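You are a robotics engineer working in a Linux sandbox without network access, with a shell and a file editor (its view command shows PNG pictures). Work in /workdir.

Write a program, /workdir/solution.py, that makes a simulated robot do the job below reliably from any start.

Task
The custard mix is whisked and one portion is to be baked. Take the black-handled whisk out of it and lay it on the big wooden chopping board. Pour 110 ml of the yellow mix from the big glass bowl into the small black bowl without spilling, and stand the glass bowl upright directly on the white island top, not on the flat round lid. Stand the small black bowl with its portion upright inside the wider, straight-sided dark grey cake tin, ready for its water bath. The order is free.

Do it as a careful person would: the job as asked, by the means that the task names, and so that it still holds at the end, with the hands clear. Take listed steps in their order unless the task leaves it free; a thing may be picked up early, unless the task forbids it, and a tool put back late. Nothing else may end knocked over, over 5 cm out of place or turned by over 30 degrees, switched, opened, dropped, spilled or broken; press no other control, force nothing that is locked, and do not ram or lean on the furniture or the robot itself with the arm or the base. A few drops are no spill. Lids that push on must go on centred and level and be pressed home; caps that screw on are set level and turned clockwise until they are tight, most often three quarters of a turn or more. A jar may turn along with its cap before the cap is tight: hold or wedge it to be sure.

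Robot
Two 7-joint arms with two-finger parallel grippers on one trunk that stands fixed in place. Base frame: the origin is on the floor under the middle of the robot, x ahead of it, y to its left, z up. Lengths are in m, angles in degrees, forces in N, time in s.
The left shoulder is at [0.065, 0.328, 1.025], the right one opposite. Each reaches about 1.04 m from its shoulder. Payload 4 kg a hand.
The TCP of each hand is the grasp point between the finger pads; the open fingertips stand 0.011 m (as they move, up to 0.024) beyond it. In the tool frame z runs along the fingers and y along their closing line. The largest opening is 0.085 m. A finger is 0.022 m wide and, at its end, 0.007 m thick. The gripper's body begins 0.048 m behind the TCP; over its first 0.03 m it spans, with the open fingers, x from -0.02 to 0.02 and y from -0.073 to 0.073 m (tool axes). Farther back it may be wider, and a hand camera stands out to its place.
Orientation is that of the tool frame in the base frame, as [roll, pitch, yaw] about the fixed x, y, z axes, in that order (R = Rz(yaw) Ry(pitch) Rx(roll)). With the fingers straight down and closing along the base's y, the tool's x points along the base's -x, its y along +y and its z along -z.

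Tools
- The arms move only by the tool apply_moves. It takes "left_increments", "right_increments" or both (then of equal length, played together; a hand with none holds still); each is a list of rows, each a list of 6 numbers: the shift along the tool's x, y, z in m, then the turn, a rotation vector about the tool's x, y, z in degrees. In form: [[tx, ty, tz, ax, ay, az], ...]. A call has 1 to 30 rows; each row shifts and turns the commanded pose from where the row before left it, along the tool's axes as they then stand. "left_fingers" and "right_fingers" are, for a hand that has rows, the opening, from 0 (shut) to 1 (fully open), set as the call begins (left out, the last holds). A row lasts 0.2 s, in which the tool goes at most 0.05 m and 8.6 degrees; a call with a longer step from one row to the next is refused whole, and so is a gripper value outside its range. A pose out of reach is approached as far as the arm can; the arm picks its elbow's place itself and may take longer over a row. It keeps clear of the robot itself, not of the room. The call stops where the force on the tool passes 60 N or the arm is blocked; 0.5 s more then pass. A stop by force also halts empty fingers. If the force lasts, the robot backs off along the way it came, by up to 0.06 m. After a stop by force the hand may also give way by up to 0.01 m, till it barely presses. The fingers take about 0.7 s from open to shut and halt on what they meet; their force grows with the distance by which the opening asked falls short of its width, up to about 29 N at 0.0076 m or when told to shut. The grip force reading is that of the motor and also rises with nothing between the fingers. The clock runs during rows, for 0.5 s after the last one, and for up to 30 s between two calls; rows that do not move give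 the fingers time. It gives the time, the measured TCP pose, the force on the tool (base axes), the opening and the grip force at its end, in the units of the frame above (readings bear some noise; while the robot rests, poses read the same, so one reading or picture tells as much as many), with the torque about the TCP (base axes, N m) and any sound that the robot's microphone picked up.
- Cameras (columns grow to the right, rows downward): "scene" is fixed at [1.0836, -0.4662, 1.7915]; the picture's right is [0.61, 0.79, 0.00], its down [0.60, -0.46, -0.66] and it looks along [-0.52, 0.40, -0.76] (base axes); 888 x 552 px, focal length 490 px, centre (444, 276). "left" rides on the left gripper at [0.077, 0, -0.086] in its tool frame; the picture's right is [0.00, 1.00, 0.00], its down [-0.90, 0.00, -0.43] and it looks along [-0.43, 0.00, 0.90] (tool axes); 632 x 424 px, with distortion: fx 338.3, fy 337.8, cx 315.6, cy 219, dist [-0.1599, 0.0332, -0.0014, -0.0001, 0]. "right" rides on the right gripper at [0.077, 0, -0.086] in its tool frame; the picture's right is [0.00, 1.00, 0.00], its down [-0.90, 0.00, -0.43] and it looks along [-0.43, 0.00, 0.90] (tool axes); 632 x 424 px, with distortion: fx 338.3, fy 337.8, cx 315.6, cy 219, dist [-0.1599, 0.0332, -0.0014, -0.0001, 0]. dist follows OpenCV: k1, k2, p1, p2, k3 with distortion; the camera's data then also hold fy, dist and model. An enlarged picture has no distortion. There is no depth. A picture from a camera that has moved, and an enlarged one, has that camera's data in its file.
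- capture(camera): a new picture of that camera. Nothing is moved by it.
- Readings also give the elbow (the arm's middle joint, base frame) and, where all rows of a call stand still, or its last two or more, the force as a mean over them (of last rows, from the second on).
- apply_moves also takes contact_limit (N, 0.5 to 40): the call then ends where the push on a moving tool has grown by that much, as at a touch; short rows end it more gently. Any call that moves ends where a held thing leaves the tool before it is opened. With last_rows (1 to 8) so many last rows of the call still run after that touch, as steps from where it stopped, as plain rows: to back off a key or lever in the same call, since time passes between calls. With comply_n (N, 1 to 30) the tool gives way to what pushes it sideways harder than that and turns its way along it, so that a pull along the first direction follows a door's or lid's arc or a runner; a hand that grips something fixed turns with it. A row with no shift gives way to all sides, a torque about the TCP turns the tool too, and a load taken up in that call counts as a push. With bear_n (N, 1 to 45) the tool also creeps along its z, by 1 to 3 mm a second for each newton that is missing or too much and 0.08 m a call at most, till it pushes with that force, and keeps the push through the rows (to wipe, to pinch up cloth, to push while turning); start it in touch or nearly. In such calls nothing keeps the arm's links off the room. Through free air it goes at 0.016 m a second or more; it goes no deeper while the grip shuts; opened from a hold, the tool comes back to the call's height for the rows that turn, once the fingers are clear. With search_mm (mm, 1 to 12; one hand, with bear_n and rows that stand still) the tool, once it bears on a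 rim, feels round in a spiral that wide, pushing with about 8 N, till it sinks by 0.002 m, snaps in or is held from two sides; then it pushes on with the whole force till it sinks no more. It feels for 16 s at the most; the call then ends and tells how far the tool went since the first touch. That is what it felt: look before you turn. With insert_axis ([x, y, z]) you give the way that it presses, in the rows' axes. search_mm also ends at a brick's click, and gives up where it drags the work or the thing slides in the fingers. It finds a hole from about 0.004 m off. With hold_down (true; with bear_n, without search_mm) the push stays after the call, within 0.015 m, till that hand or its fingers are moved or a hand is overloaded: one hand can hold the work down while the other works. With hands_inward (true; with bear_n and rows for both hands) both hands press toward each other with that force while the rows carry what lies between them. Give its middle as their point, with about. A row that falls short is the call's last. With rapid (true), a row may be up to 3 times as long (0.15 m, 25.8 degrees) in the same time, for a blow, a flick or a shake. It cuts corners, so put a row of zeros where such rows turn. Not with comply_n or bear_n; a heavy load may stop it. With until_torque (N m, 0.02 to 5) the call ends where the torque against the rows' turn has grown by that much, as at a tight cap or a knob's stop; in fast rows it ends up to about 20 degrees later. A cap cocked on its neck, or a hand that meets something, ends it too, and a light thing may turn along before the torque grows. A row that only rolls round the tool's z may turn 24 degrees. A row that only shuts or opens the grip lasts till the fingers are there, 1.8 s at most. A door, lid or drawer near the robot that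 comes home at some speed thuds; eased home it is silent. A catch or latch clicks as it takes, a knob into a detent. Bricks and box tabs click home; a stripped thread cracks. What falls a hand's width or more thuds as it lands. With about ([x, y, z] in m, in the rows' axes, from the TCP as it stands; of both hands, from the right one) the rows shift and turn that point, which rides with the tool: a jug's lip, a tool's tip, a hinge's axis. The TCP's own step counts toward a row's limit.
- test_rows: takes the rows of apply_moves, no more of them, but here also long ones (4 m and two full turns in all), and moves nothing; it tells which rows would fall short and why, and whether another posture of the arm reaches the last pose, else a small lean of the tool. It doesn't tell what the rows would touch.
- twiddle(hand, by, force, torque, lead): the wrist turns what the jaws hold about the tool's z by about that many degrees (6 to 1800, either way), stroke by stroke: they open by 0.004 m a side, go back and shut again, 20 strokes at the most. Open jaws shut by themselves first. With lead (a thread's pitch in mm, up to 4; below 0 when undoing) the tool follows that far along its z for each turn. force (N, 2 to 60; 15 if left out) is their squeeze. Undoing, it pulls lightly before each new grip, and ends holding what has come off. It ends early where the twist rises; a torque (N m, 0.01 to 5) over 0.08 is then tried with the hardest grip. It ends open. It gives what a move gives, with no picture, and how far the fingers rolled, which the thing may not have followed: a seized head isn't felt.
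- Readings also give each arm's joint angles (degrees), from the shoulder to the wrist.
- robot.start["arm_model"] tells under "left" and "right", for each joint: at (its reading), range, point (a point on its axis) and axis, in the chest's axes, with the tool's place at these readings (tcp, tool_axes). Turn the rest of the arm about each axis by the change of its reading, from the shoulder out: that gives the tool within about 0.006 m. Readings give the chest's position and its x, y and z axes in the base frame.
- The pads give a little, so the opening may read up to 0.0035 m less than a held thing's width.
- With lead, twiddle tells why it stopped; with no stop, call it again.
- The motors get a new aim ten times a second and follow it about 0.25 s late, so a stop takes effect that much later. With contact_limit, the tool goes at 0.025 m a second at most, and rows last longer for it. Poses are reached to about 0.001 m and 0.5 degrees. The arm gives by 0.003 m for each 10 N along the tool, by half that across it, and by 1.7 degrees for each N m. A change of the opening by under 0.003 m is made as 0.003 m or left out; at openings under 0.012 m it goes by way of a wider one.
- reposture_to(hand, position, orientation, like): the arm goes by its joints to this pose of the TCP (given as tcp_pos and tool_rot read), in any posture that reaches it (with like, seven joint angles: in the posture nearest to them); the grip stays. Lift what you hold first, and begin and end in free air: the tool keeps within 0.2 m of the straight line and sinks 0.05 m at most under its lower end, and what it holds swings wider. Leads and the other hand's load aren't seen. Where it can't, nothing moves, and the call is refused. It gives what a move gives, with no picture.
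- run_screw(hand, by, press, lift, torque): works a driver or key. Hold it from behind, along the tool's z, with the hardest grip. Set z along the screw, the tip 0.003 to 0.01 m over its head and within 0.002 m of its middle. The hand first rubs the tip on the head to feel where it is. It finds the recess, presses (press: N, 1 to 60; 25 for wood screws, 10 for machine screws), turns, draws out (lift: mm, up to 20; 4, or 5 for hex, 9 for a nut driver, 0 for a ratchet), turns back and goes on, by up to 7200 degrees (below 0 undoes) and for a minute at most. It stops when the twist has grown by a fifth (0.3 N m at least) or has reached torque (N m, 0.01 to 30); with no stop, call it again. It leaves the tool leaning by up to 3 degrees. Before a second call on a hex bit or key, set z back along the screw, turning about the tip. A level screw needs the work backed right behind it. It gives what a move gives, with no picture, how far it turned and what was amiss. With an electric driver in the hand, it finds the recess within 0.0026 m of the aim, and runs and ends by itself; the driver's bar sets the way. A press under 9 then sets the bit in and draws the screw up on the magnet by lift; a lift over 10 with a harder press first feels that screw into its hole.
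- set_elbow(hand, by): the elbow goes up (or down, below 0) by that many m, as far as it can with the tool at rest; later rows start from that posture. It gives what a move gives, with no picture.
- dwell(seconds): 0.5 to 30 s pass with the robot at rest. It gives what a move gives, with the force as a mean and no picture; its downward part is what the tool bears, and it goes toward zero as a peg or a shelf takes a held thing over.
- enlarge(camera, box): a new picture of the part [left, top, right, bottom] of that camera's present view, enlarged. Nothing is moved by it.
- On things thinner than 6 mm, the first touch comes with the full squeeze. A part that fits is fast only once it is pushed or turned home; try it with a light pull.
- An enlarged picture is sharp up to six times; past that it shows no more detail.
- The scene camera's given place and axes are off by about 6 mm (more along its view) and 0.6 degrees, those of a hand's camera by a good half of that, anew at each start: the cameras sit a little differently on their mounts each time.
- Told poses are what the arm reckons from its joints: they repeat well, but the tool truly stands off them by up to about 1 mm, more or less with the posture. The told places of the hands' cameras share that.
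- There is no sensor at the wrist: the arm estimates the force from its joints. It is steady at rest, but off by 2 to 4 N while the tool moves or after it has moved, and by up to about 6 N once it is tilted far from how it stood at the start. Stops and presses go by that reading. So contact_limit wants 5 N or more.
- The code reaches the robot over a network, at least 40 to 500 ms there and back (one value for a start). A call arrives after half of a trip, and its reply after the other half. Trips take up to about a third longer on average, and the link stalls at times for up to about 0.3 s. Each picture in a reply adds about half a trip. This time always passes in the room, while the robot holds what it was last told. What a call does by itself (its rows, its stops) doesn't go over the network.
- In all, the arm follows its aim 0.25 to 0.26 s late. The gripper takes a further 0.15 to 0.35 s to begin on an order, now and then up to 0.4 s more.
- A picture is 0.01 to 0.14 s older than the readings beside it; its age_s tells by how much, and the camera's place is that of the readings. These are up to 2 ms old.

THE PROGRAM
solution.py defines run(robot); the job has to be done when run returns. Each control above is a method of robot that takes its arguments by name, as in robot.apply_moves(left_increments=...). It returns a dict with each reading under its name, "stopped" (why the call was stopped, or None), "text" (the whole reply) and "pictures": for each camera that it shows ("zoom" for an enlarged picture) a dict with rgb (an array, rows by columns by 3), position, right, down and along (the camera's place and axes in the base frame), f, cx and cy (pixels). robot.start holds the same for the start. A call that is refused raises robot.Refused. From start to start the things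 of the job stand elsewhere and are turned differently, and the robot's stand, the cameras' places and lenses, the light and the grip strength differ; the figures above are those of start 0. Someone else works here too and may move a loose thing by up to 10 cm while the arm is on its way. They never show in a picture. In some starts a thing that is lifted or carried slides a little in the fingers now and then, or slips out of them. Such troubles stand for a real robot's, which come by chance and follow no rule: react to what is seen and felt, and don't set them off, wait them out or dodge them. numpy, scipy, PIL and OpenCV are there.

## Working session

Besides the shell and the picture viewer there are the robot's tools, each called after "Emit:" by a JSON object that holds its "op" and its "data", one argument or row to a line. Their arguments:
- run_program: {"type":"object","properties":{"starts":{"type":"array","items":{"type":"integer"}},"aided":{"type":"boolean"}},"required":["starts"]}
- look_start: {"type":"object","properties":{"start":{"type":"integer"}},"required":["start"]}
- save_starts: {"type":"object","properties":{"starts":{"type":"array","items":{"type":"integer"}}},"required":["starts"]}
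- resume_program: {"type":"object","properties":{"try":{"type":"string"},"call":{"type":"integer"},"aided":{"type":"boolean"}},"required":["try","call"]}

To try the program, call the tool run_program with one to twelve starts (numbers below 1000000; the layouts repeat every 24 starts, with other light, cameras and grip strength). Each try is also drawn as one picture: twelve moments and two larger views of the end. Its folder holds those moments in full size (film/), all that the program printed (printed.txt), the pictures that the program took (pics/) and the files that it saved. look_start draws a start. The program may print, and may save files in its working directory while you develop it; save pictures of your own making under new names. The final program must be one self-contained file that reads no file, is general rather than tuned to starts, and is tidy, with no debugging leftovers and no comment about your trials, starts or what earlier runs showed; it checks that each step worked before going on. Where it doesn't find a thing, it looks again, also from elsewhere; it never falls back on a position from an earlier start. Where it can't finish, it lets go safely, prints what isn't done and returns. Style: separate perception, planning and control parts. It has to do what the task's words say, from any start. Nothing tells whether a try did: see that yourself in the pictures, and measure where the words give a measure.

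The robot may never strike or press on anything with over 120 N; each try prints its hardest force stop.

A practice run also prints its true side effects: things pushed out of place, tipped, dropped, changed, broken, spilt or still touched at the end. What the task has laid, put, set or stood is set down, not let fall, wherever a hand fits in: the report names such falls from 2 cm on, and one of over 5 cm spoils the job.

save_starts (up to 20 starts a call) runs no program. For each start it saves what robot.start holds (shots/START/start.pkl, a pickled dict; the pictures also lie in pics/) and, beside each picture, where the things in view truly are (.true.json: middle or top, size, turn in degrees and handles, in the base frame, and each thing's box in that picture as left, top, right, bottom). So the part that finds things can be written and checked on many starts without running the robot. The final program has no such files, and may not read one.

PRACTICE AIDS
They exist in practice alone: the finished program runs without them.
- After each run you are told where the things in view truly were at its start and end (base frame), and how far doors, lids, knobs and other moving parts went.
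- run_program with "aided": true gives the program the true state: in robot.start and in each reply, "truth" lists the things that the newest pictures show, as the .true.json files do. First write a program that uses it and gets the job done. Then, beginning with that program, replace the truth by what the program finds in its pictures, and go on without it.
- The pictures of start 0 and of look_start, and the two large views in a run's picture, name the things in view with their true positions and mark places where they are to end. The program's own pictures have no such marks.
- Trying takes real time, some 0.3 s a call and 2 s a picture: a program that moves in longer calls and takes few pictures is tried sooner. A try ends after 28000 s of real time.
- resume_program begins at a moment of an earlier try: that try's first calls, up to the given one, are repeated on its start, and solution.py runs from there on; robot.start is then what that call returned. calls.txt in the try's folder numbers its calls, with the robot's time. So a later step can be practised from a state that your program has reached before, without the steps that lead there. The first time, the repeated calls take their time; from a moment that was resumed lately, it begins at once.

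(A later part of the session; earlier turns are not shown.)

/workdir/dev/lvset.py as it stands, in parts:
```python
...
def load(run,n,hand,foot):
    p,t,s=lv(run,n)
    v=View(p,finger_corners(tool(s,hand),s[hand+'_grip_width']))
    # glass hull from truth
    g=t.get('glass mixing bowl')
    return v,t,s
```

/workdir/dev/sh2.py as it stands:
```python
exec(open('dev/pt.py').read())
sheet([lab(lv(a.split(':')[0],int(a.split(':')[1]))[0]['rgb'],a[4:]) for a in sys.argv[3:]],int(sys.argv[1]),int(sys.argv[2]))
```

```bash
cd /workdir; awk '/^ 3[0-9] /{f=1} f' runs/013_start5/log.txt | head -150 | cut -c1-300
```

```text
 30        capture left  
      spot_dark_vessel black bowl -> ([0.397 0.201 0.91 ], 0.908) [0.05s]
      fit_dark_rim black bowl -> (P[0.401 0.2   0.98 ] r[0. 0. 0.], 0.983) [0.01s]
      pouring_heading -> 0.000 [0.01s]
 31   78.0 apply_ l n6 [0.382, 0.3789, 1.1897] F[0, 0, -2] w0.0000 J[0, -16, 9, 98, -1, 73, 9]  
 32   80.9 apply_ r n7 [0.4979, -0.044, 1.1507] F[-1, -2, 0] w0.0000 J[29, 9, -13, 85, 18, 60, -32]  
 33        capture right  
      spot_custard -> ([ 0.602 -0.018  0.95 ], 0.835) [0.05s]
      fit_glass_rim -> (P[ 0.598 -0.017  1.004] r[0. 0. 0.], 0.620) [0.03s]
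      glass_heading -> 0.000 [0.03s]
 34   85.6 apply_ l n12 [0.5656, 0.1016, 1.0387] F[1, 1, -1] w0.0381 J[28, 14, -12, 113, 71, 30, -118] r n12 [0.5669, -0.1347, 1.0374] F[-1, -2, 1] w0.0381 J[45, 11, 14, 117, 66, 21, -112]  
 35        capture left  
 36        capture right  
      fit_glass_rim -> (P[ 0.596 -0.01   1.012] r[0. 0. 0.], 0.940) [0.03s]
      fit_glass_rim -> (P[ 0.594 -0.018  1.004] r[0. 0. 0.], 1.183) [0.02s]
 37   88.2 apply_ l n1 [0.5617, 0.1034, 1.0379] F[-1, 0, -1] w0.0381 J[28, 14, -12, 114, 71, 30, -119] r n1 [0.5637, -0.1319, 1.0365] F[-1, -2, 1] w0.0381 J[46, 11, 14, 117, 67, 21, -114]  
 38   91.2 apply_ l n5 [0.5655, 0.088, 0.9895] F[1, 0, -1] w0.0381 J[32, 20, -9, 116, 86, 29, -136] r n5 [0.5672, -0.1157, 0.9891] F[0, -2, 2] w0.0381 J[51, 18, 18, 119, 87, 18, -138]  
 39   93.7 apply_ l n5 [0.5661, 0.0885, 0.9894] F[3, -1, -2] w0.0081 J[32, 20, -9, 116, 86, 28, -138] r n5 [0.5675, -0.1157, 0.9895] F[0, -2, 2] w0.0077 J[50, 18, 18, 120, 87, 17, -138]  
      TRUTH glass mixing bowl [0.596, -0.013, 0.96] 0
 40   96.5 apply_ l n10 [0.5676, 0.0957, 1.0831] F[2, 8, -10] w0.0056 J[27, 12, -15, 106, 58, 37, -105] r n10 [0.5685, -0.1238, 1.0818] F[-2, -9, -7] w0.0068 J[43, 9, 8, 109, 51, 30, -97]  
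      TRUTH glass mixing bowl [0.583, -0.015, 1.027] 17
 41        capture left  
 42        capture right  
      fit_glass_rim -> (P[ 0.592 -0.013  1.093] r[ 2.7  9.8 -0.2], 0.204) [0.43s]
 43        capture left  
 44        capture right  
      fit_glass_rim -> (P[ 0.588 -0.011  1.094] r[ 4.   9.1 -0.2], 0.241) [0.47s]
RESULT trouble at call 44 the custard in the glass bowl can't be made out
 45  100.2 apply_ l n2 [0.5677, 0.0959, 1.0832] F[2, 8, -10] w0.0056 J[27, 12, -15, 106, 58, 37, -105] r n2 [0.5686, -0.1237, 1.0818] F[-2, -9, -7] w0.0068 J[43, 9, 8, 109, 51, 30, -97]  
 46        capture left  
 47        capture right  
      fit_glass_rim -> (P[ 0.589 -0.012  1.093] r[ 3.5  8.8 -0.1], 0.229) [0.32s]
 48        capture scene  
 49        capture left  
 50        capture right  
      glass_heading -> 0.000 [0.02s]
 51  104.1 apply_ l n2 [0.5676, 0.0958, 1.0831] F[2, 8, -10] w0.0056 J[27, 12, -15, 106, 58, 37, -105] r n2 [0.5687, -0.1238, 1.0818] F[-1, -9, -7] w0.0068 J[43, 9, 8, 109, 51, 30, -97]  
 52  109.3 apply_ l n22 [0.7928, 0.0624, 1.0819] F[1, 6, -10] w0.0056 J[18, 40, -18, 63, 49, 43, -78] r n22 [0.7942, -0.1588, 1.0801] F[-2, -9, -6] w0.0059 J[16, 33, -3, 72, 28, 31, -60]  
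      TRUTH glass mixing bowl [0.806, -0.048, 1.025] 18
 53        capture left  
      TRUTH glass mixing bowl [0.806, -0.049, 1.025] 18
 54        capture right  
      fit_glass_rim -> (P[ 0.826 -0.046  1.101] r[3.7 2.  0. ], 0.311) [0.39s]
 55  112.8 apply_ l n8 [0.7919, 0.0617, 1.0237] F[-4, 7, 5] w0.0056 J[21, 41, -12, 71, 54, 33, -88] r n8 [0.7934, -0.1597, 1.0221] F[-6, -10, 8] w0.0059 J[21, 36, 5, 81, 31, 19, -67]  
      TRUTH glass mixing bowl [0.807, -0.049, 0.967] 16
 56  114.2 apply_ l n3 [0.7945, 0.0644, 1.0158] F[-7, 19, 10] w0.0047 J[21, 41, -11, 73, 55, 30, -89] r n3 [0.7949, -0.1567, 1.0121] F[-3, -16, 8] w0.0053 J[19, 36, 3, 81, 30, 18, -65]  
      TRUTH glass mixing bowl [0.817, -0.046, 0.962] 7
 57  115.8 apply_ l n20 [0.7956, 0.0622, 1.0094] F[0, 0, -6] w0.0047 J[20, 41, -10, 75, 56, 26, -89] r n20 [0.7957, -0.1586, 1.0067] F[-1, -4, -3] w0.0053 J[18, 36, 2, 83, 30, 14, -64] ["stopped in row 4 (right hand): the force on the tool changed by as much as was asked; the commanded pose now lies
      TRUTH glass mixing bowl [0.822, -0.048, 0.959] 3
 58  118.1 apply_ l n20 [0.7993, 0.0695, 1.0071] F[0, 0, -4] w0.0053 J[21, 40, -7, 78, 58, 21, -92] r n20 [0.7902, -0.1508, 1.0076] F[0, -4, -3] w0.0053 J[27, 36, 13, 85, 32, 13, -73] ["stopped in row 5 (right hand): the force on the tool changed by as much as was asked; the commanded pose now lies 
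      TRUTH glass mixing bowl [0.821, -0.043, 0.958] 2
      sink -> 0.024 [0.04s]
      glass_heading -> 0.000 [0.01s]
 59  120.5 apply_ l n8 [0.801, 0.0785, 1.0787] F[-1, 7, -9] w0.0053 J[15, 40, -19, 63, 45, 41, -72] r n8 [0.7865, -0.143, 1.0799] F[-1, -9, -7] w0.0056 J[26, 34, 7, 71, 25, 34, -65]  
      TRUTH glass mixing bowl [0.807, -0.034, 1.023] 17
 60  121.8 apply_ l n3 [0.7995, 0.0768, 1.0867] F[0, 15, -10] w0.0056 J[14, 39, -20, 65, 45, 39, -71] r n3 [0.787, -0.144, 1.0868] F[-1, -16, -7] w0.0056 J[25, 33, 7, 72, 25, 32, -64]  
      TRUTH glass mixing bowl [0.807, -0.035, 1.031] 17
 61  123.6 apply_ l n5 [0.7976, 0.0338, 1.0876] F[-2, 14, -9] w0.0056 J[22, 42, -16, 58, 47, 45, -77] r n5 [0.798, -0.1878, 1.0862] F[1, -16, -6] w0.0056 J[15, 32, 0, 74, 22, 28, -54]  
      TRUTH glass mixing bowl [0.812, -0.077, 1.031] 16
 62        capture left  
 63        capture right  
      fit_glass_rim -> (P[ 0.828 -0.075  1.105] r[-1.2  0.2 -0. ], 0.302) [0.36s]
 64  127.1 apply_ l n8 [0.7975, 0.0342, 1.0224] F[-2, 16, 0] w0.0053 J[24, 44, -11, 67, 53, 35, -88] r n8 [0.7991, -0.1875, 1.0225] F[-2, -18, 1] w0.0056 J[19, 35, 7, 82, 23, 16, -59]  
      TRUTH glass mixing bowl [0.814, -0.077, 0.967] 15
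 65  128.5 apply_ l n3 [0.7988, 0.0377, 1.0173] F[-7, 25, 5] w0.0047 J[24, 43, -11, 68, 54, 33, -88] r n3 [0.7984, -0.1841, 1.0153] F[-1, -23, 5] w0.0053 J[16, 36, 2, 82, 22, 16, -56]  
      TRUTH glass mixing bowl [0.819, -0.074, 0.963] 9
RESULT trouble at call 65 the glass bowl could not be carried on: a pose was out of reach
      glass_heading -> 0.000 [0.01s]
 66  131.4 apply_ l n8 [0.7964, 0.0463, 1.0622] F[1, -1, -9] w0.0053 J[20, 43, -17, 59, 45, 45, -75] r n8 [0.7994, -0.1758, 1.0666] F[-1, 0, -7] w0.0053 J[17, 34, 1, 72, 20, 30, -53] ['stops so far: 1', 'stopped in row 8 (left hand): the arm was blocked; the commanded pose is now the measured one'] 
      TRUTH glass mixing bowl [0.811, -0.066, 1.009] 17
RESULT trouble at call 66 the glass bowl could not be carried on: stopped in row 8 (left hand): the arm was blocked; the commanded pose is now the measured one
 67  132.9 apply_ l n4 [0.7996, 0.0539, 1.0897] F[-2, 6, -11] w0.0053 J[21, 40, -16, 60, 46, 44, -77] r n4 [0.8018, -0.168, 1.0893] F[0, -8, -8] w0.0053 J[17, 33, 2, 72, 20, 29, -52] ['stops so far: 1'] 
      TRUTH glass mixing bowl [0.816, -0.057, 1.034] 15
 68  138.4 apply_ l n23 [0.5684, 0.0965, 1.0887] F[-1, 7, -7] w0.0053 J[30, 11, -11, 106, 58, 35, -104] r n23 [0.5668, -0.1256, 1.0883] F[1, -8, -7] w0.0053 J[55, 8, 22, 110, 48, 28, -95] ['stops so far: 1'] 
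      TRUTH glass mixing bowl [0.583, -0.015, 1.033] 14
 69        capture left  
      TRUTH glass mixing bowl [0.584, -0.015, 1.033] 14
 70        capture right  
      TRUTH glass mixing bowl [0.583, -0.015, 1.033] 14
      fit_glass_rim -> (P[ 0.59  -0.012  1.093] r[ 4.9  7.7 -0.1], 0.262) [0.40s]
 71  142.0 apply_ l n8 [0.5692, 0.0972, 1.0224] F[-4, 11, 2] w0.0047 J[34, 16, -5, 114, 79, 29, -128] r n8 [0.5672, -0.1246, 1.0211] F[-1, -12, 5] w0.0053 J[62, 15, 33, 119, 73, 15, -123] ['stops so far: 1'] 
      TRUTH glass mixing bowl [0.586, -0.014, 0.967] 12
      TRUTH bowl lid [0.584, -0.014, 0.915] 0
 72  143.4 apply_ l n3 [0.5686, 0.0988, 1.0182] F[-5, 24, 10] w0.0047 J[35, 16, -5, 116, 82, 28, -131] r n3 [0.5695, -0.123, 1.0164] F[0, -21, 9] w0.0047 J[61, 16, 33, 119, 72, 14, -122] ['stops so far: 1'] 
      TRUTH glass mixing bowl [0.591, -0.012, 0.965] 8
      TRUTH bowl lid [0.591, -0.011, 0.915] 0
 73  144.9 apply_ l n20 [0.5699, 0.098, 1.016] F[-2, 2, -4] w0.0047 J[35, 16, -4, 117, 86, 27, -135] r n20 [0.571, -0.1238, 1.0147] F[0, -4, -2] w0.0047 J[63, 16, 36, 120, 80, 11, -129] ['stops so far: 1', "stopped in row 3 (right hand): the force on the tool changed by as much as was asked; the com
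      TRUTH glass mixing bowl [0.594, -0.013, 0.964] 6
      TRUTH bowl lid [0.596, -0.013, 0.915] 0
 74  146.5 apply_ l n21 [0.5721, 0.1028, 1.0148] F[-1, 2, -7] w0.0047 J[34, 16, -3, 118, 90, 25, -138] r n21 [0.5705, -0.1189, 1.0156] F[-1, -4, -3] w0.0047 J[64, 16, 36, 119, 80, 13, -130] ['stops so far: 1', "stopped in row 2 (right hand): the force on the tool changed by as much as was asked; the
      TRUTH glass mixing bowl [0.595, -0.009, 0.964] 6
      TRUTH bowl lid [0.597, -0.01, 0.915] 0
      sink -> 0.031 [0.02s]
 75  149.2 apply_ l n5 [0.5718, 0.1028, 1.015] F[1, -1, -2] w0.0381 J[34, 16, -3, 118, 90, 25, -138] r n5 [0.5703, -0.1188, 1.0154] F[-1, -1, 2] w0.0381 J[64, 16, 36, 119, 80, 13, -130] ['stops so far: 1'] 
      TRUTH glass mixing bowl [0.592, -0.009, 0.96] 0
 76  151.2 apply_ l n6 [0.5653, 0.1186, 1.0619] F[1, 0, -2] w0.0381 J[31, 10, -5, 115, 73, 26, -119] r n6 [0.5592, -0.1182, 1.0647] F[-1, -1, 1] w0.0381 J[63, 10, 28, 115, 62, 25, -111] ['stops so far: 1'] 
 77  154.0 apply_ r n9 [0.3786, -0.2596, 1.1896] F[-1, -2, 2] w0.0381 J[60, -19, 24, 99, 22, 78, -37] ['stops so far: 1'] 
 78  156.9 repost r n0 [0.3798, -0.2599, 1.1897] F[-1, -2, 1] w0.0381 J[16, -15, -3, 98, 7, 73, -19] ['stops so far: 1'] 
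 79  159.8 apply_ l n8 [0.583, 0.2637, 1.1502] F[-1, -1, -2] w0.0000 J[-16, 10, -30, 85, 11, 57, -13] ['stops so far: 1'] 
 80        capture left  
      spot_dark_vessel cake tin -> ([0.69  0.253 0.91 ], 0.882) [0.07s]
      fit_dark_rim cake tin -> (P[0.683 0.257 0.984] r[0. 0. 0.], 0.458) [0.04s]
 81  162.8 apply_ l n8 [0.2917, 0.2208, 1.1482] F[1, 0, 0] w0.0000 J[-13, -34, -20, 114, -14, 68, 6] ['stops so far: 1'] 
 82        capture left  
      spot_dark_vessel black bowl -> ([0.397 0.196 0.91 ], 0.905) [0.07s]
      fit_dark_rim black bowl -> (P[0.393 0.202 0.98 ] r[0. 0. 0.], 0.625) [0.04s]
      pouring_heading -> 0.000 [0.02s]
 83  165.4 apply_ l n6 [0.3806, 0.3809, 1.1902] F[-2, -1, -2] w0.0000 J[-17, -16, -1, 98, -8, 74, 17] ['stops so far: 1'] 
 84  167.6 apply_ r n7 [0.487, -0.0429, 1.1487] F[-1, -2, 2] w0.0000 J[26, 9, -18, 86, 19, 60, -33] ['stops so far: 1'] 
 85        capture right  
      spot_custard -> ([ 0.591 -0.01   0.95 ], 0.884) [0.05s]
      fit_glass_rim -> (P[ 0.589 -0.012  1.004] r[0. 0. 0.], 0.735) [0.03s]
      glass_heading -> 0.000 [0.03s]
 86  172.7 apply_ l n12 [0.5572, 0.1066, 1.0378] F[1, 0, -2] w0.0381 J[9, 16, -35, 114, 77, 36, -122] r n12 [0.5562, -0.1312, 1.0374] F[0, -2, 2] w0.0381 J[42, 10, 8, 118, 70, 23, -117] ['stops so far: 1'] 
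 87        capture left  
 88        capture right  
      fit_glass_rim -> (P[ 0.587 -0.01   1.006] r[0. 0. 0.], 0.938) [0.03s]
      fit_glass_rim -> (P[ 0.589 -0.011  1.004] r[0. 0. 0.], 1.237) [0.03s]
 89  175.3 apply_ l n1 [0.5567, 0.1078, 1.0377] F[0, -1, -2] w0.0381 J[9, 16, -35, 114, 77, 36, -122] r n1 [0.5561, -0.1294, 1.0377] F[0, -2, 1] w0.0381 J[42, 11, 8, 118, 70, 23, -117] ['stops so far: 1'] 
 90  178.1 apply_ l n5 [0.5602, 0.0913, 0.9904] F[0, 0, -2] w0.0381 J[15, 22, -32, 116, 90, 38, -138] r n5 [0.5604, -0.1133, 0.9898] F[-1, -2, 3] w0.0381 J[45, 17, 11, 120, 89, 21, -140] ['stops so far: 1'] 
 91  180.6 apply_ l n5 [0.5607, 0.0916, 0.99] F[1, 0, -1] w0.0077 J[14, 22, -32, 116, 89, 38, -138] r n5 [0.5601, -0.1127, 0.9905] F[-1, -1, 3] w0.0077 J[45, 17, 11, 120, 90, 20, -142] ['stops so far: 1'] 
      TRUTH glass mixing bowl [0.591, -0.01, 0.96] 0
 92  183.4 apply_ l n10 [0.5621, 0.0962, 1.0879] F[0, 6, -6] w0.0053 J[8, 13, -37, 107, 65, 40, -109] r n10 [0.5608, -0.1214, 1.0806] F[0, -8, -10] w0.0068 J[39, 9, 2, 109, 51, 32, -97] ['stops so far: 1'] 
      TRUTH glass mixing bowl [0.589, -0.022, 1.037] 7
      TRUTH bowl lid [0.597, -0.011, 0.915] 0
 93        capture left  
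 94        capture right  
      fit_glass_rim -> (P[ 0.593 -0.014  1.093] r[-3.6 10.3  0.1], 0.601) [0.40s]
      custard_in_glass -> 335.060 [0.02s]
      pouring_heading -> 0.000 [0.01s]
 95  191.4 apply_ l n30 [0.2307, 0.313, 1.1011] F[-1, 11, -6] w0.0053 J[23, -51, -5, 131, 14, 65, -51] r n30 [0.229, 0.0963, 1.0863] F[0, -13, -10] w0.0071 J[77, 17, -21, 92, 45, 79, -135] ['stops so far: 1'] 
      TRUTH glass mixing bowl [0.25, 0.197, 1.042] 12
 96        capture left  
 97        capture right  
      fit_glass_rim -> (P[0.265 0.206 1.082] r[-4.4 14.   0.9], 0.773) [0.48s]
      custard_in_glass -> 489.909 [0.02s]
      fit_dark_rim black bowl -> (P[0.391 0.2   0.98 ] r[0. 0. 0.], 0.593) [0.04s]
      fit_dark_rim black bowl -> (P[0.392 0.202 0.98 ] r[0. 0. 0.], 0.506) [0.04s]
      black_bowl_under_lip -> [0.392 0.201 0.91 ] [0.08s]
 98  194.9 apply_ l n6 [0.2344, 0.3076, 1.1187] F[0, 11, -5] w0.0053 J[24, -43, -6, 124, 14, 71, -48] r n6 [0.2238, 0.0927, 1.0871] F[-1, -12, -12] w0.0071 J[73, 14, -21, 93, 39, 74, -133] ['stops so far: 1'] 
      TRUTH glass mixing bowl [0.243, 0.196, 1.049] 18
 99        capture left  
100        capture right  
      fit_glass_rim -> (P[0.26  0.199 1.089] r[ 0.  20.5 -0. ], 0.743) [0.42s]
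      custard_in_glass -> 510.129 [0.02s]
      fit_dark_rim black bowl -> (P[0.391 0.201 0.98 ] r[0. 0. 0.], 0.651) [0.04s]
      fit_dark_rim black bowl -> (P[0.392 0.202 0.98 ] r[0. 0. 0.], 0.580) [0.03s]
      black_bowl_under_lip -> [0.391 0.202 0.91 ] [0.07s]
101  197.6 apply_ l n3 [0.2405, 0.3099, 1.1189] F[0, 11, -5] w0.0053 J[24, -41, -4, 123, 14, 72, -47] r n3 [0.2275, 0.0948, 1.0872] F[0, -12, -11] w0.0071 J[71, 14, -21, 91, 36, 74, -130] ['stops so far: 1'] 
      TRUTH glass mixing bowl [0.245, 0.199, 1.049] 21
```

```bash
cd /workdir; grep -n "rim_grip(GLASS\|105" runs/00*/solution.py runs/010_start0/solution.py | cut -c1-220 | head -30; ls dev; for r in runs/010_start* runs/013_start*; do echo "== $r"; grep -n "TRUTH glass" $r/log.txt | awk '{print $NF}' | tr '\n' ' ' | cut -c1-200; echo; done
```

```text
runs/005_start0/solution.py:94:    G={'left':rimgrip(105,45),'right':rimgrip(-105,45)}
runs/006_start0/solution.py:94:    G={'left':rimgrip(105,45),'right':rimgrip(-105,45)}
runs/007_start0/solution.py:94:    G={'left':rimgrip(105,45),'right':rimgrip(-105,45)}
runs/008_start0/solution.py:768:GLASS_GRIPS = {"left": rim_grip(GLASS, 105.0, 45.0), "right": rim_grip(GLASS, -105.0, 45.0)}
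runs/008_start2/solution.py:768:GLASS_GRIPS = {"left": rim_grip(GLASS, 105.0, 45.0), "right": rim_grip(GLASS, -105.0, 45.0)}
runs/008_start6/solution.py:768:GLASS_GRIPS = {"left": rim_grip(GLASS, 105.0, 45.0), "right": rim_grip(GLASS, -105.0, 45.0)}
runs/009_start0/solution.py:769:GLASS_GRIPS = {"left": rim_grip(GLASS, 105.0, 45.0), "right": rim_grip(GLASS, -105.0, 45.0)}
runs/009_start6/solution.py:769:GLASS_GRIPS = {"left": rim_grip(GLASS, 105.0, 45.0), "right": rim_grip(GLASS, -105.0, 45.0)}
runs/010_start0/solution.py:795:GLASS_GRIPS = {"left": rim_grip(GLASS, 105.0, 45.0), "right": rim_grip(GLASS, -105.0, 45.0)}
build.sh
e1.py
e2.py
e3.py
e4.py
e5.py
e6.py
flows.pkl
kin.py
lamp.py
levels.pkl
lib0.py
lvset.py
m.png
m0.png
m1.png
m2.png
mont.py
newlevel.py
pm.py
pourlog.sh
psim.py
pt.py
resume.py
sh.py
sh2.py
slides.py
src_009
summ.py
t1.py
t10.py
t11.py
t12.py
t13.py
t14.py
t15.py
t16.py
t17.py
t18.py
t19.py
t2.py
t20.py
t21.py
t22.py
t23.py
t24.py
t25.py
t26.py
t27.py
t28.py
t29.py
t3.py
t4.py
t5.py
t6.py
t7.py
t8.py
t9.py
vis.py
walls.pkl
wrap.py
x1.py
x2.py
x3.py
== runs/010_start0
0 1 1 22 25 30 32 32 34 34 35 36 31 31 7 7 7 2 2 4 4 0 

== runs/010_start1
0 0 3 3 19 25 25 28 30 32 33 34 34 34 35 35 36 36 31 33 33 35 35 37 32 32 32 2 2 1 2 8 8 1 0 

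== runs/010_start2
0 1 7 7 19 20 20 25 25 28 30 32 33 33 33 34 35 35 35 36 36 37 32 32 2 4 4 4 4 4 4 0 

== runs/010_start3
0 0 2 19 23 27 29 29 30 31 31 32 33 33 28 28 5 0 0 0 2 2 0 

== runs/010_start4
0 0 1 1 24 23 22 22 24 24 26 28 28 28 29 29 30 30 30 31 31 32 32 31 27 27 3 3 3 3 3 3 8 7 0 

== runs/010_start5
0 1 4 20 23 26 27 29 29 30 31 32 32 32 27 27 4 4 3 3 6 6 0 

== runs/010_start6
0 1 2 2 19 20 25 25 27 28 29 29 29 30 31 32 32 27 27 28 31 31 32 27 28 3 3 2 1 0 0 

== runs/010_start7
0 1 2 1 2 2 1 1 0 2 17 17 18 21 25 26 28 28 29 28 29 30 31 31 32 27 27 27 2 2 2 7 7 0 

== runs/013_start0
0 1 2 15 21 24 24 24 7 1 1 1 9 9 0 

== runs/013_start1
0 0 1 17 20 24 24 24 5 2 2 6 4 0 

== runs/013_start10
0 0 0 0 11 11 18 21 21 21 21 3 3 3 2 1 1 1 0 

== runs/013_start11
0 3 17 17 19 19 22 22 0 0 1 1 6 5 0 

== runs/013_start2
0 1 6 17 20 20 23 23 3 5 5 4 4 0 

== runs/013_start3
0 0 1 1 13 17 17 21 21 21 4 5 4 4 4 0 

== runs/013_start4
0 

== runs/013_start5
0 0 17 18 18 16 7 3 2 17 17 16 15 9 17 15 14 14 14 12 8 6 6 0 0 7 12 18 21 21 3 3 3 4 3 1 2 0 

== runs/013_start6
0 0 1 13 14 14 21 21 2 1 1 5 4 0 

== runs/013_start7
0 1 2 13 13 13 17 22 22 4 8 8 10 10 0 

== runs/013_start8
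0 

== runs/013_start9
0 1 1 14 20 23 23 23 23 2 2 2 1 1 1 0 
```

```bash
cd /workdir; cat > dev/t30.py <<'E'
exec(open('dev/pt.py').read())
import os,re
np.set_printoptions(precision=2)
for run in sys.argv[1:]:
    print(run); last=None
    for f in sorted(glob.glob(f'runs/{run}/v*.pkl')):
        p,t,s=pickle.load(open(f,'rb'))
        t={x['name']:x for x in t or [] if 'centre' in x}
        if 'glass mixing bowl' not in t or s['time_s']==last: continue
        if not(0.003<s['left_grip_width']<0.012 and 0.003<s['right_grip_width']<0.012): continue
        last=s['time_s']; g=t['glass mixing bowl']
        if g['centre'][2]<0.98: continue
        F=np.array(s['left_contact_force'])+s['right_contact_force']; M=np.array(s['left_moment'])+s['right_moment']
        print(' ',f[-7:-4],'tilt',g['tilt'],'F',F,'M',M,'Ml',s['left_moment'],'Mr',s['right_moment'],'w',s['left_grip_width'],s['right_grip_width'],'gf',s['left_grip_force'],s['right_grip_force'])
E
python3 dev/t30.py 013_start0 013_start1 013_start5 013_start7 010_start5 | cut -c1-200 | head -70; grep -n "PINCHES = " runs/010_start0/solution.py; grep -n -i "mass\|kg" start0/*.txt 2>/dev/null | head
```

```text
013_start0
  042 tilt 2 F [ -0.6   1.4 -13.7] M [-0.07  0.65 -0.11] Ml [-0.18, 0.19, -0.96] Mr [0.11, 0.46, 0.85] w 0.0077 0.0072 gf 27.9 28.1
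  045 tilt 15 F [ -1.3  -1.  -11.9] M [0.05 0.42 0.2 ] Ml [-0.32, 0.35, -0.59] Mr [0.37, 0.07, 0.79] w 0.0077 0.0072 gf 27.4 27.9
  048 tilt 21 F [ -3.3   0.4 -12.3] M [ 0.14  0.18 -0.02] Ml [0.02, 0.09, -0.31] Mr [0.12, 0.09, 0.29] w 0.0077 0.0072 gf 28.1 28.2
  051 tilt 24 F [ -0.8   1.4 -14.8] M [-0.36  0.46 -0.36] Ml [-0.58, 0.52, -0.68] Mr [0.22, -0.06, 0.32] w 0.0077 0.0072 gf 28.3 28.4
  055 tilt 7 F [ -3.5   1.2 -13.2] M [-0.42  0.09  0.12] Ml [-0.21, 0.05, 0.18] Mr [-0.21, 0.04, -0.06] w 0.0067 0.0067 gf 27.8 28.2
  062 tilt 1 F [ -2.9   0.1 -10. ] M [-0.13  1.1   0.23] Ml [-0.06, 0.61, 0.08] Mr [-0.07, 0.49, 0.15] w 0.0067 0.0065 gf 27.9 28.2
013_start1
  041 tilt 1 F [  1.5  -2.  -17. ] M [-0.01  0.39 -0.06] Ml [-0.56, 0.0, -0.54] Mr [0.55, 0.39, 0.48] w 0.0076 0.0081 gf 27.3 27.8
  044 tilt 17 F [  1.5  -4.1 -14.6] M [0.75 0.55 0.18] Ml [0.05, 0.39, 0.09] Mr [0.7, 0.16, 0.09] w 0.0073 0.0073 gf 27.1 28.0
  047 tilt 20 F [ -2.1  -2.7 -12.5] M [0.2  0.02 0.35] Ml [-0.04, 0.15, 0.22] Mr [0.24, -0.13, 0.13] w 0.0073 0.0073 gf 27.6 28.7
  050 tilt 24 F [ -1.7  -3.  -13.6] M [ 0.49 -0.01  0.39] Ml [-0.02, 0.08, 0.15] Mr [0.51, -0.09, 0.24] w 0.0073 0.0073 gf 27.7 27.8
  054 tilt 5 F [ -0.2  -1.7 -12.8] M [0.26 0.29 0.22] Ml [-0.33, 0.06, 0.11] Mr [0.59, 0.23, 0.11] w 0.0067 0.0067 gf 28.6 28.5
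  061 tilt 2 F [ -1.2  -1.5 -14.1] M [0.3  0.22 0.18] Ml [-0.09, 0.07, 0.15] Mr [0.39, 0.15, 0.03] w 0.0067 0.0073 gf 28.1 28.7
013_start5
  041 tilt 17 F [  0.1  -0.7 -17.5] M [-0.05  0.14 -0.01] Ml [0.08, 0.01, 0.64] Mr [-0.13, 0.13, -0.65] w 0.0056 0.0068 gf 34.6 35.3
  046 tilt 17 F [  0.3  -1.2 -16.9] M [0.01 0.21 0.25] Ml [0.15, 0.05, 0.79] Mr [-0.14, 0.16, -0.54] w 0.0056 0.0068 gf 34.2 35.1
  053 tilt 18 F [ -0.8  -2.9 -16. ] M [-0.48  0.03  0.85] Ml [0.04, -0.2, 1.02] Mr [-0.52, 0.23, -0.17] w 0.0056 0.0059 gf 34.2 35.0
  062 tilt 16 F [ -0.8  -1.7 -15.5] M [-0.41  0.41  0.12] Ml [0.14, -0.31, 0.47] Mr [-0.55, 0.72, -0.35] w 0.0056 0.0056 gf 34.8 34.3
  069 tilt 14 F [  0.2  -0.9 -14.4] M [ 0.12  0.2  -0.24] Ml [0.36, 0.05, 0.4] Mr [-0.24, 0.15, -0.64] w 0.0053 0.0053 gf 33.7 34.6
  093 tilt 7 F [  0.   -2.3 -16.5] M [-0.7   0.1  -0.31] Ml [-0.14, -0.42, -0.04] Mr [-0.56, 0.52, -0.27] w 0.0053 0.0068 gf 33.3 35.4
  096 tilt 12 F [ -0.1  -1.6 -15.4] M [-0.29  0.15  0.29] Ml [0.07, -0.46, 0.2] Mr [-0.36, 0.61, 0.09] w 0.0053 0.0071 gf 34.2 36.0
  099 tilt 18 F [ -0.4  -1.9 -17. ] M [-0.52  0.14 -0.09] Ml [-0.12, -0.35, -0.19] Mr [-0.4, 0.49, 0.1] w 0.0053 0.0071 gf 34.7 35.7
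  102 tilt 21 F [  0.   -1.2 -15.9] M [-0.72 -0.04  0.16] Ml [-0.24, -0.6, -0.07] Mr [-0.48, 0.56, 0.23] w 0.0053 0.0071 gf 34.0 36.0
  106 tilt 3 F [ -1.3  -2.3 -14.4] M [-0.65  0.61 -0.05] Ml [-0.01, -0.18, 0.13] Mr [-0.64, 0.79, -0.18] w 0.0047 0.0068 gf 34.1 36.3
  114 tilt 3 F [ -1.5  -1.8 -15.1] M [-0.86  0.28 -0.63] Ml [-0.05, -0.58, 0.12] Mr [-0.81, 0.86, -0.75] w 0.0053 0.0084 gf 33.9 35.4
013_start7
  041 tilt 2 F [ -4.7   0.3 -17.5] M [ 0.22 -0.4  -0.06] Ml [-0.29, -0.29, -0.75] Mr [0.51, -0.11, 0.69] w 0.0072 0.0072 gf 26.0 25.9
  044 tilt 13 F [ -3.5  -1.3 -16.4] M [ 0.59 -0.28  0.53] Ml [-0.35, -0.05, -0.27] Mr [0.94, -0.23, 0.8] w 0.0072 0.0077 gf 26.9 25.6
  047 tilt 17 F [ -2.3  -0.7 -14. ] M [0.76 0.17 0.37] Ml [-0.18, 0.39, -0.3] Mr [0.94, -0.22, 0.67] w 0.0072 0.0077 gf 25.7 25.9
  050 tilt 22 F [ -3.2  -0.8 -18. ] M [ 0.5  -0.19  0.19] Ml [-0.26, -0.24, -0.31] Mr [0.76, 0.05, 0.5] w 0.0072 0.0077 gf 25.7 25.7
  054 tilt 4 F [ -5.1   0.7 -16.8] M [ 0.31 -0.28  0.72] Ml [-0.3, -0.18, 0.04] Mr [0.61, -0.1, 0.68] w 0.0067 0.0061 gf 26.7 26.0
  061 tilt 8 F [ -6.8   1.4 -15.9] M [0.13 0.12 0.57] Ml [-0.28, 0.14, -0.06] Mr [0.41, -0.02, 0.63] w 0.0067 0.0061 gf 26.7 25.9
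010_start5
  041 tilt 4 F [ -0.1  -1.6 -16.6] M [ 0.05 -0.1  -0.26] Ml [-0.57, -0.43, -0.58] Mr [0.62, 0.33, 0.32] w 0.0071 0.0065 gf 34.7 35.1
  044 tilt 20 F [ -0.1  -1.1 -17.2] M [ 0.23 -0.16 -0.24] Ml [0.01, -0.2, 0.01] Mr [0.22, 0.04, -0.25] w 0.0059 0.0059 gf 35.2 35.0
  047 tilt 23 F [ -1.   -2.5 -17.2] M [-0.19 -0.01  0.17] Ml [-0.24, -0.15, 0.44] Mr [0.05, 0.14, -0.27] w 0.0059 0.0059 gf 35.3 34.8
  050 tilt 26 F [ -1.9  -2.1 -14.6] M [-0.25 -0.04 -0.17] Ml [-0.21, -0.2, 0.0] Mr [-0.04, 0.16, -0.17] w 0.0059 0.0059 gf 35.3 35.2
  052 tilt 27 F [ -0.9  -1.2 -14.3] M [-0.11  0.27 -0.04] Ml [-0.14, 0.16, 0.16] Mr [0.03, 0.11, -0.2] w 0.0059 0.0059 gf 35.8 35.0
  054 tilt 29 F [ -1.6  -3.7 -15.5] M [0.2  0.02 0.08] Ml [0.12, 0.08, 0.23] Mr [0.08, -0.06, -0.15] w 0.0059 0.0059 gf 35.0 34.8
  056 tilt 29 F [ -2.2  -1.8 -15.8] M [-0.17  0.09 -0.24] Ml [-0.32, -0.03, -0.04] Mr [0.15, 0.12, -0.2] w 0.0059 0.0059 gf 35.6 34.5
  058 tilt 30 F [ -0.2  -1.4 -15.8] M [-0.17  0.14  0.04] Ml [-0.24, 0.07, 0.21] Mr [0.07, 0.07, -0.17] w 0.0059 0.0059 gf 35.7 34.7
  060 tilt 30 F [  1.9  -2.  -16.6] M [0.15 0.41 0.05] Ml [-0.09, 0.23, 0.2] Mr [0.24, 0.18, -0.15] w 0.0059 0.0059 gf 35.7 34.9
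  062 tilt 31 F [ -1.2  -3.3 -16.6] M [ 0.12 -0.09 -0.02] Ml [0.18, -0.14, 0.32] Mr [-0.06, 0.05, -0.34] w 0.0059 0.0059 gf 35.3 34.8
  064 tilt 32 F [ -1.2  -0.6 -15.8] M [-0.41  0.1   0.08] Ml [-0.48, -0.11, 0.14] Mr [0.07, 0.21, -0.06] w 0.0059 0.0059 gf 35.3 34.1
  066 tilt 32 F [ -1.1  -1.8 -15.5] M [-0.3  -0.09  0.01] Ml [-0.19, -0.2, 0.38] Mr [-0.11, 0.11, -0.37] w 0.0059 0.0059 gf 35.5 34.5
  071 tilt 27 F [  0.3  -1.6 -13.9] M [0.27 0.34 0.06] Ml [-0.14, 0.18, 0.33] Mr [0.41, 0.16, -0.27] w 0.0059 0.0059 gf 35.6 34.7
  075 tilt 4 F [ -0.1  -2.1 -13.8] M [-0.37  0.31  0.25] Ml [-0.53, -0.35, -0.01] Mr [0.16, 0.66, 0.26] w 0.0053 0.0059 gf 34.1 35.5
  082 tilt 3 F [ -1.8  -0.3 -14.8] M [-0.87 -0.15 -0.06] Ml [-0.61, -0.54, -0.19] Mr [-0.26, 0.39, 0.13] w 0.0053 0.0059 gf 35.0 35.2
627:PINCHES = {GLASS.name: Pinch(0.1075, 0.011, 19.0, 0.45, 0.003), BLACK.name: Pinch(0.0615, 0.002, 13.0, 0.38, 0.0008)}
```

```bash
cd /workdir; python3 dev/sh2.py 3 400 013_start5:35 013_start5:41 013_start5:42 013_start5:93 013_start5:94 013_start5:99
```

```text
(no output)
```

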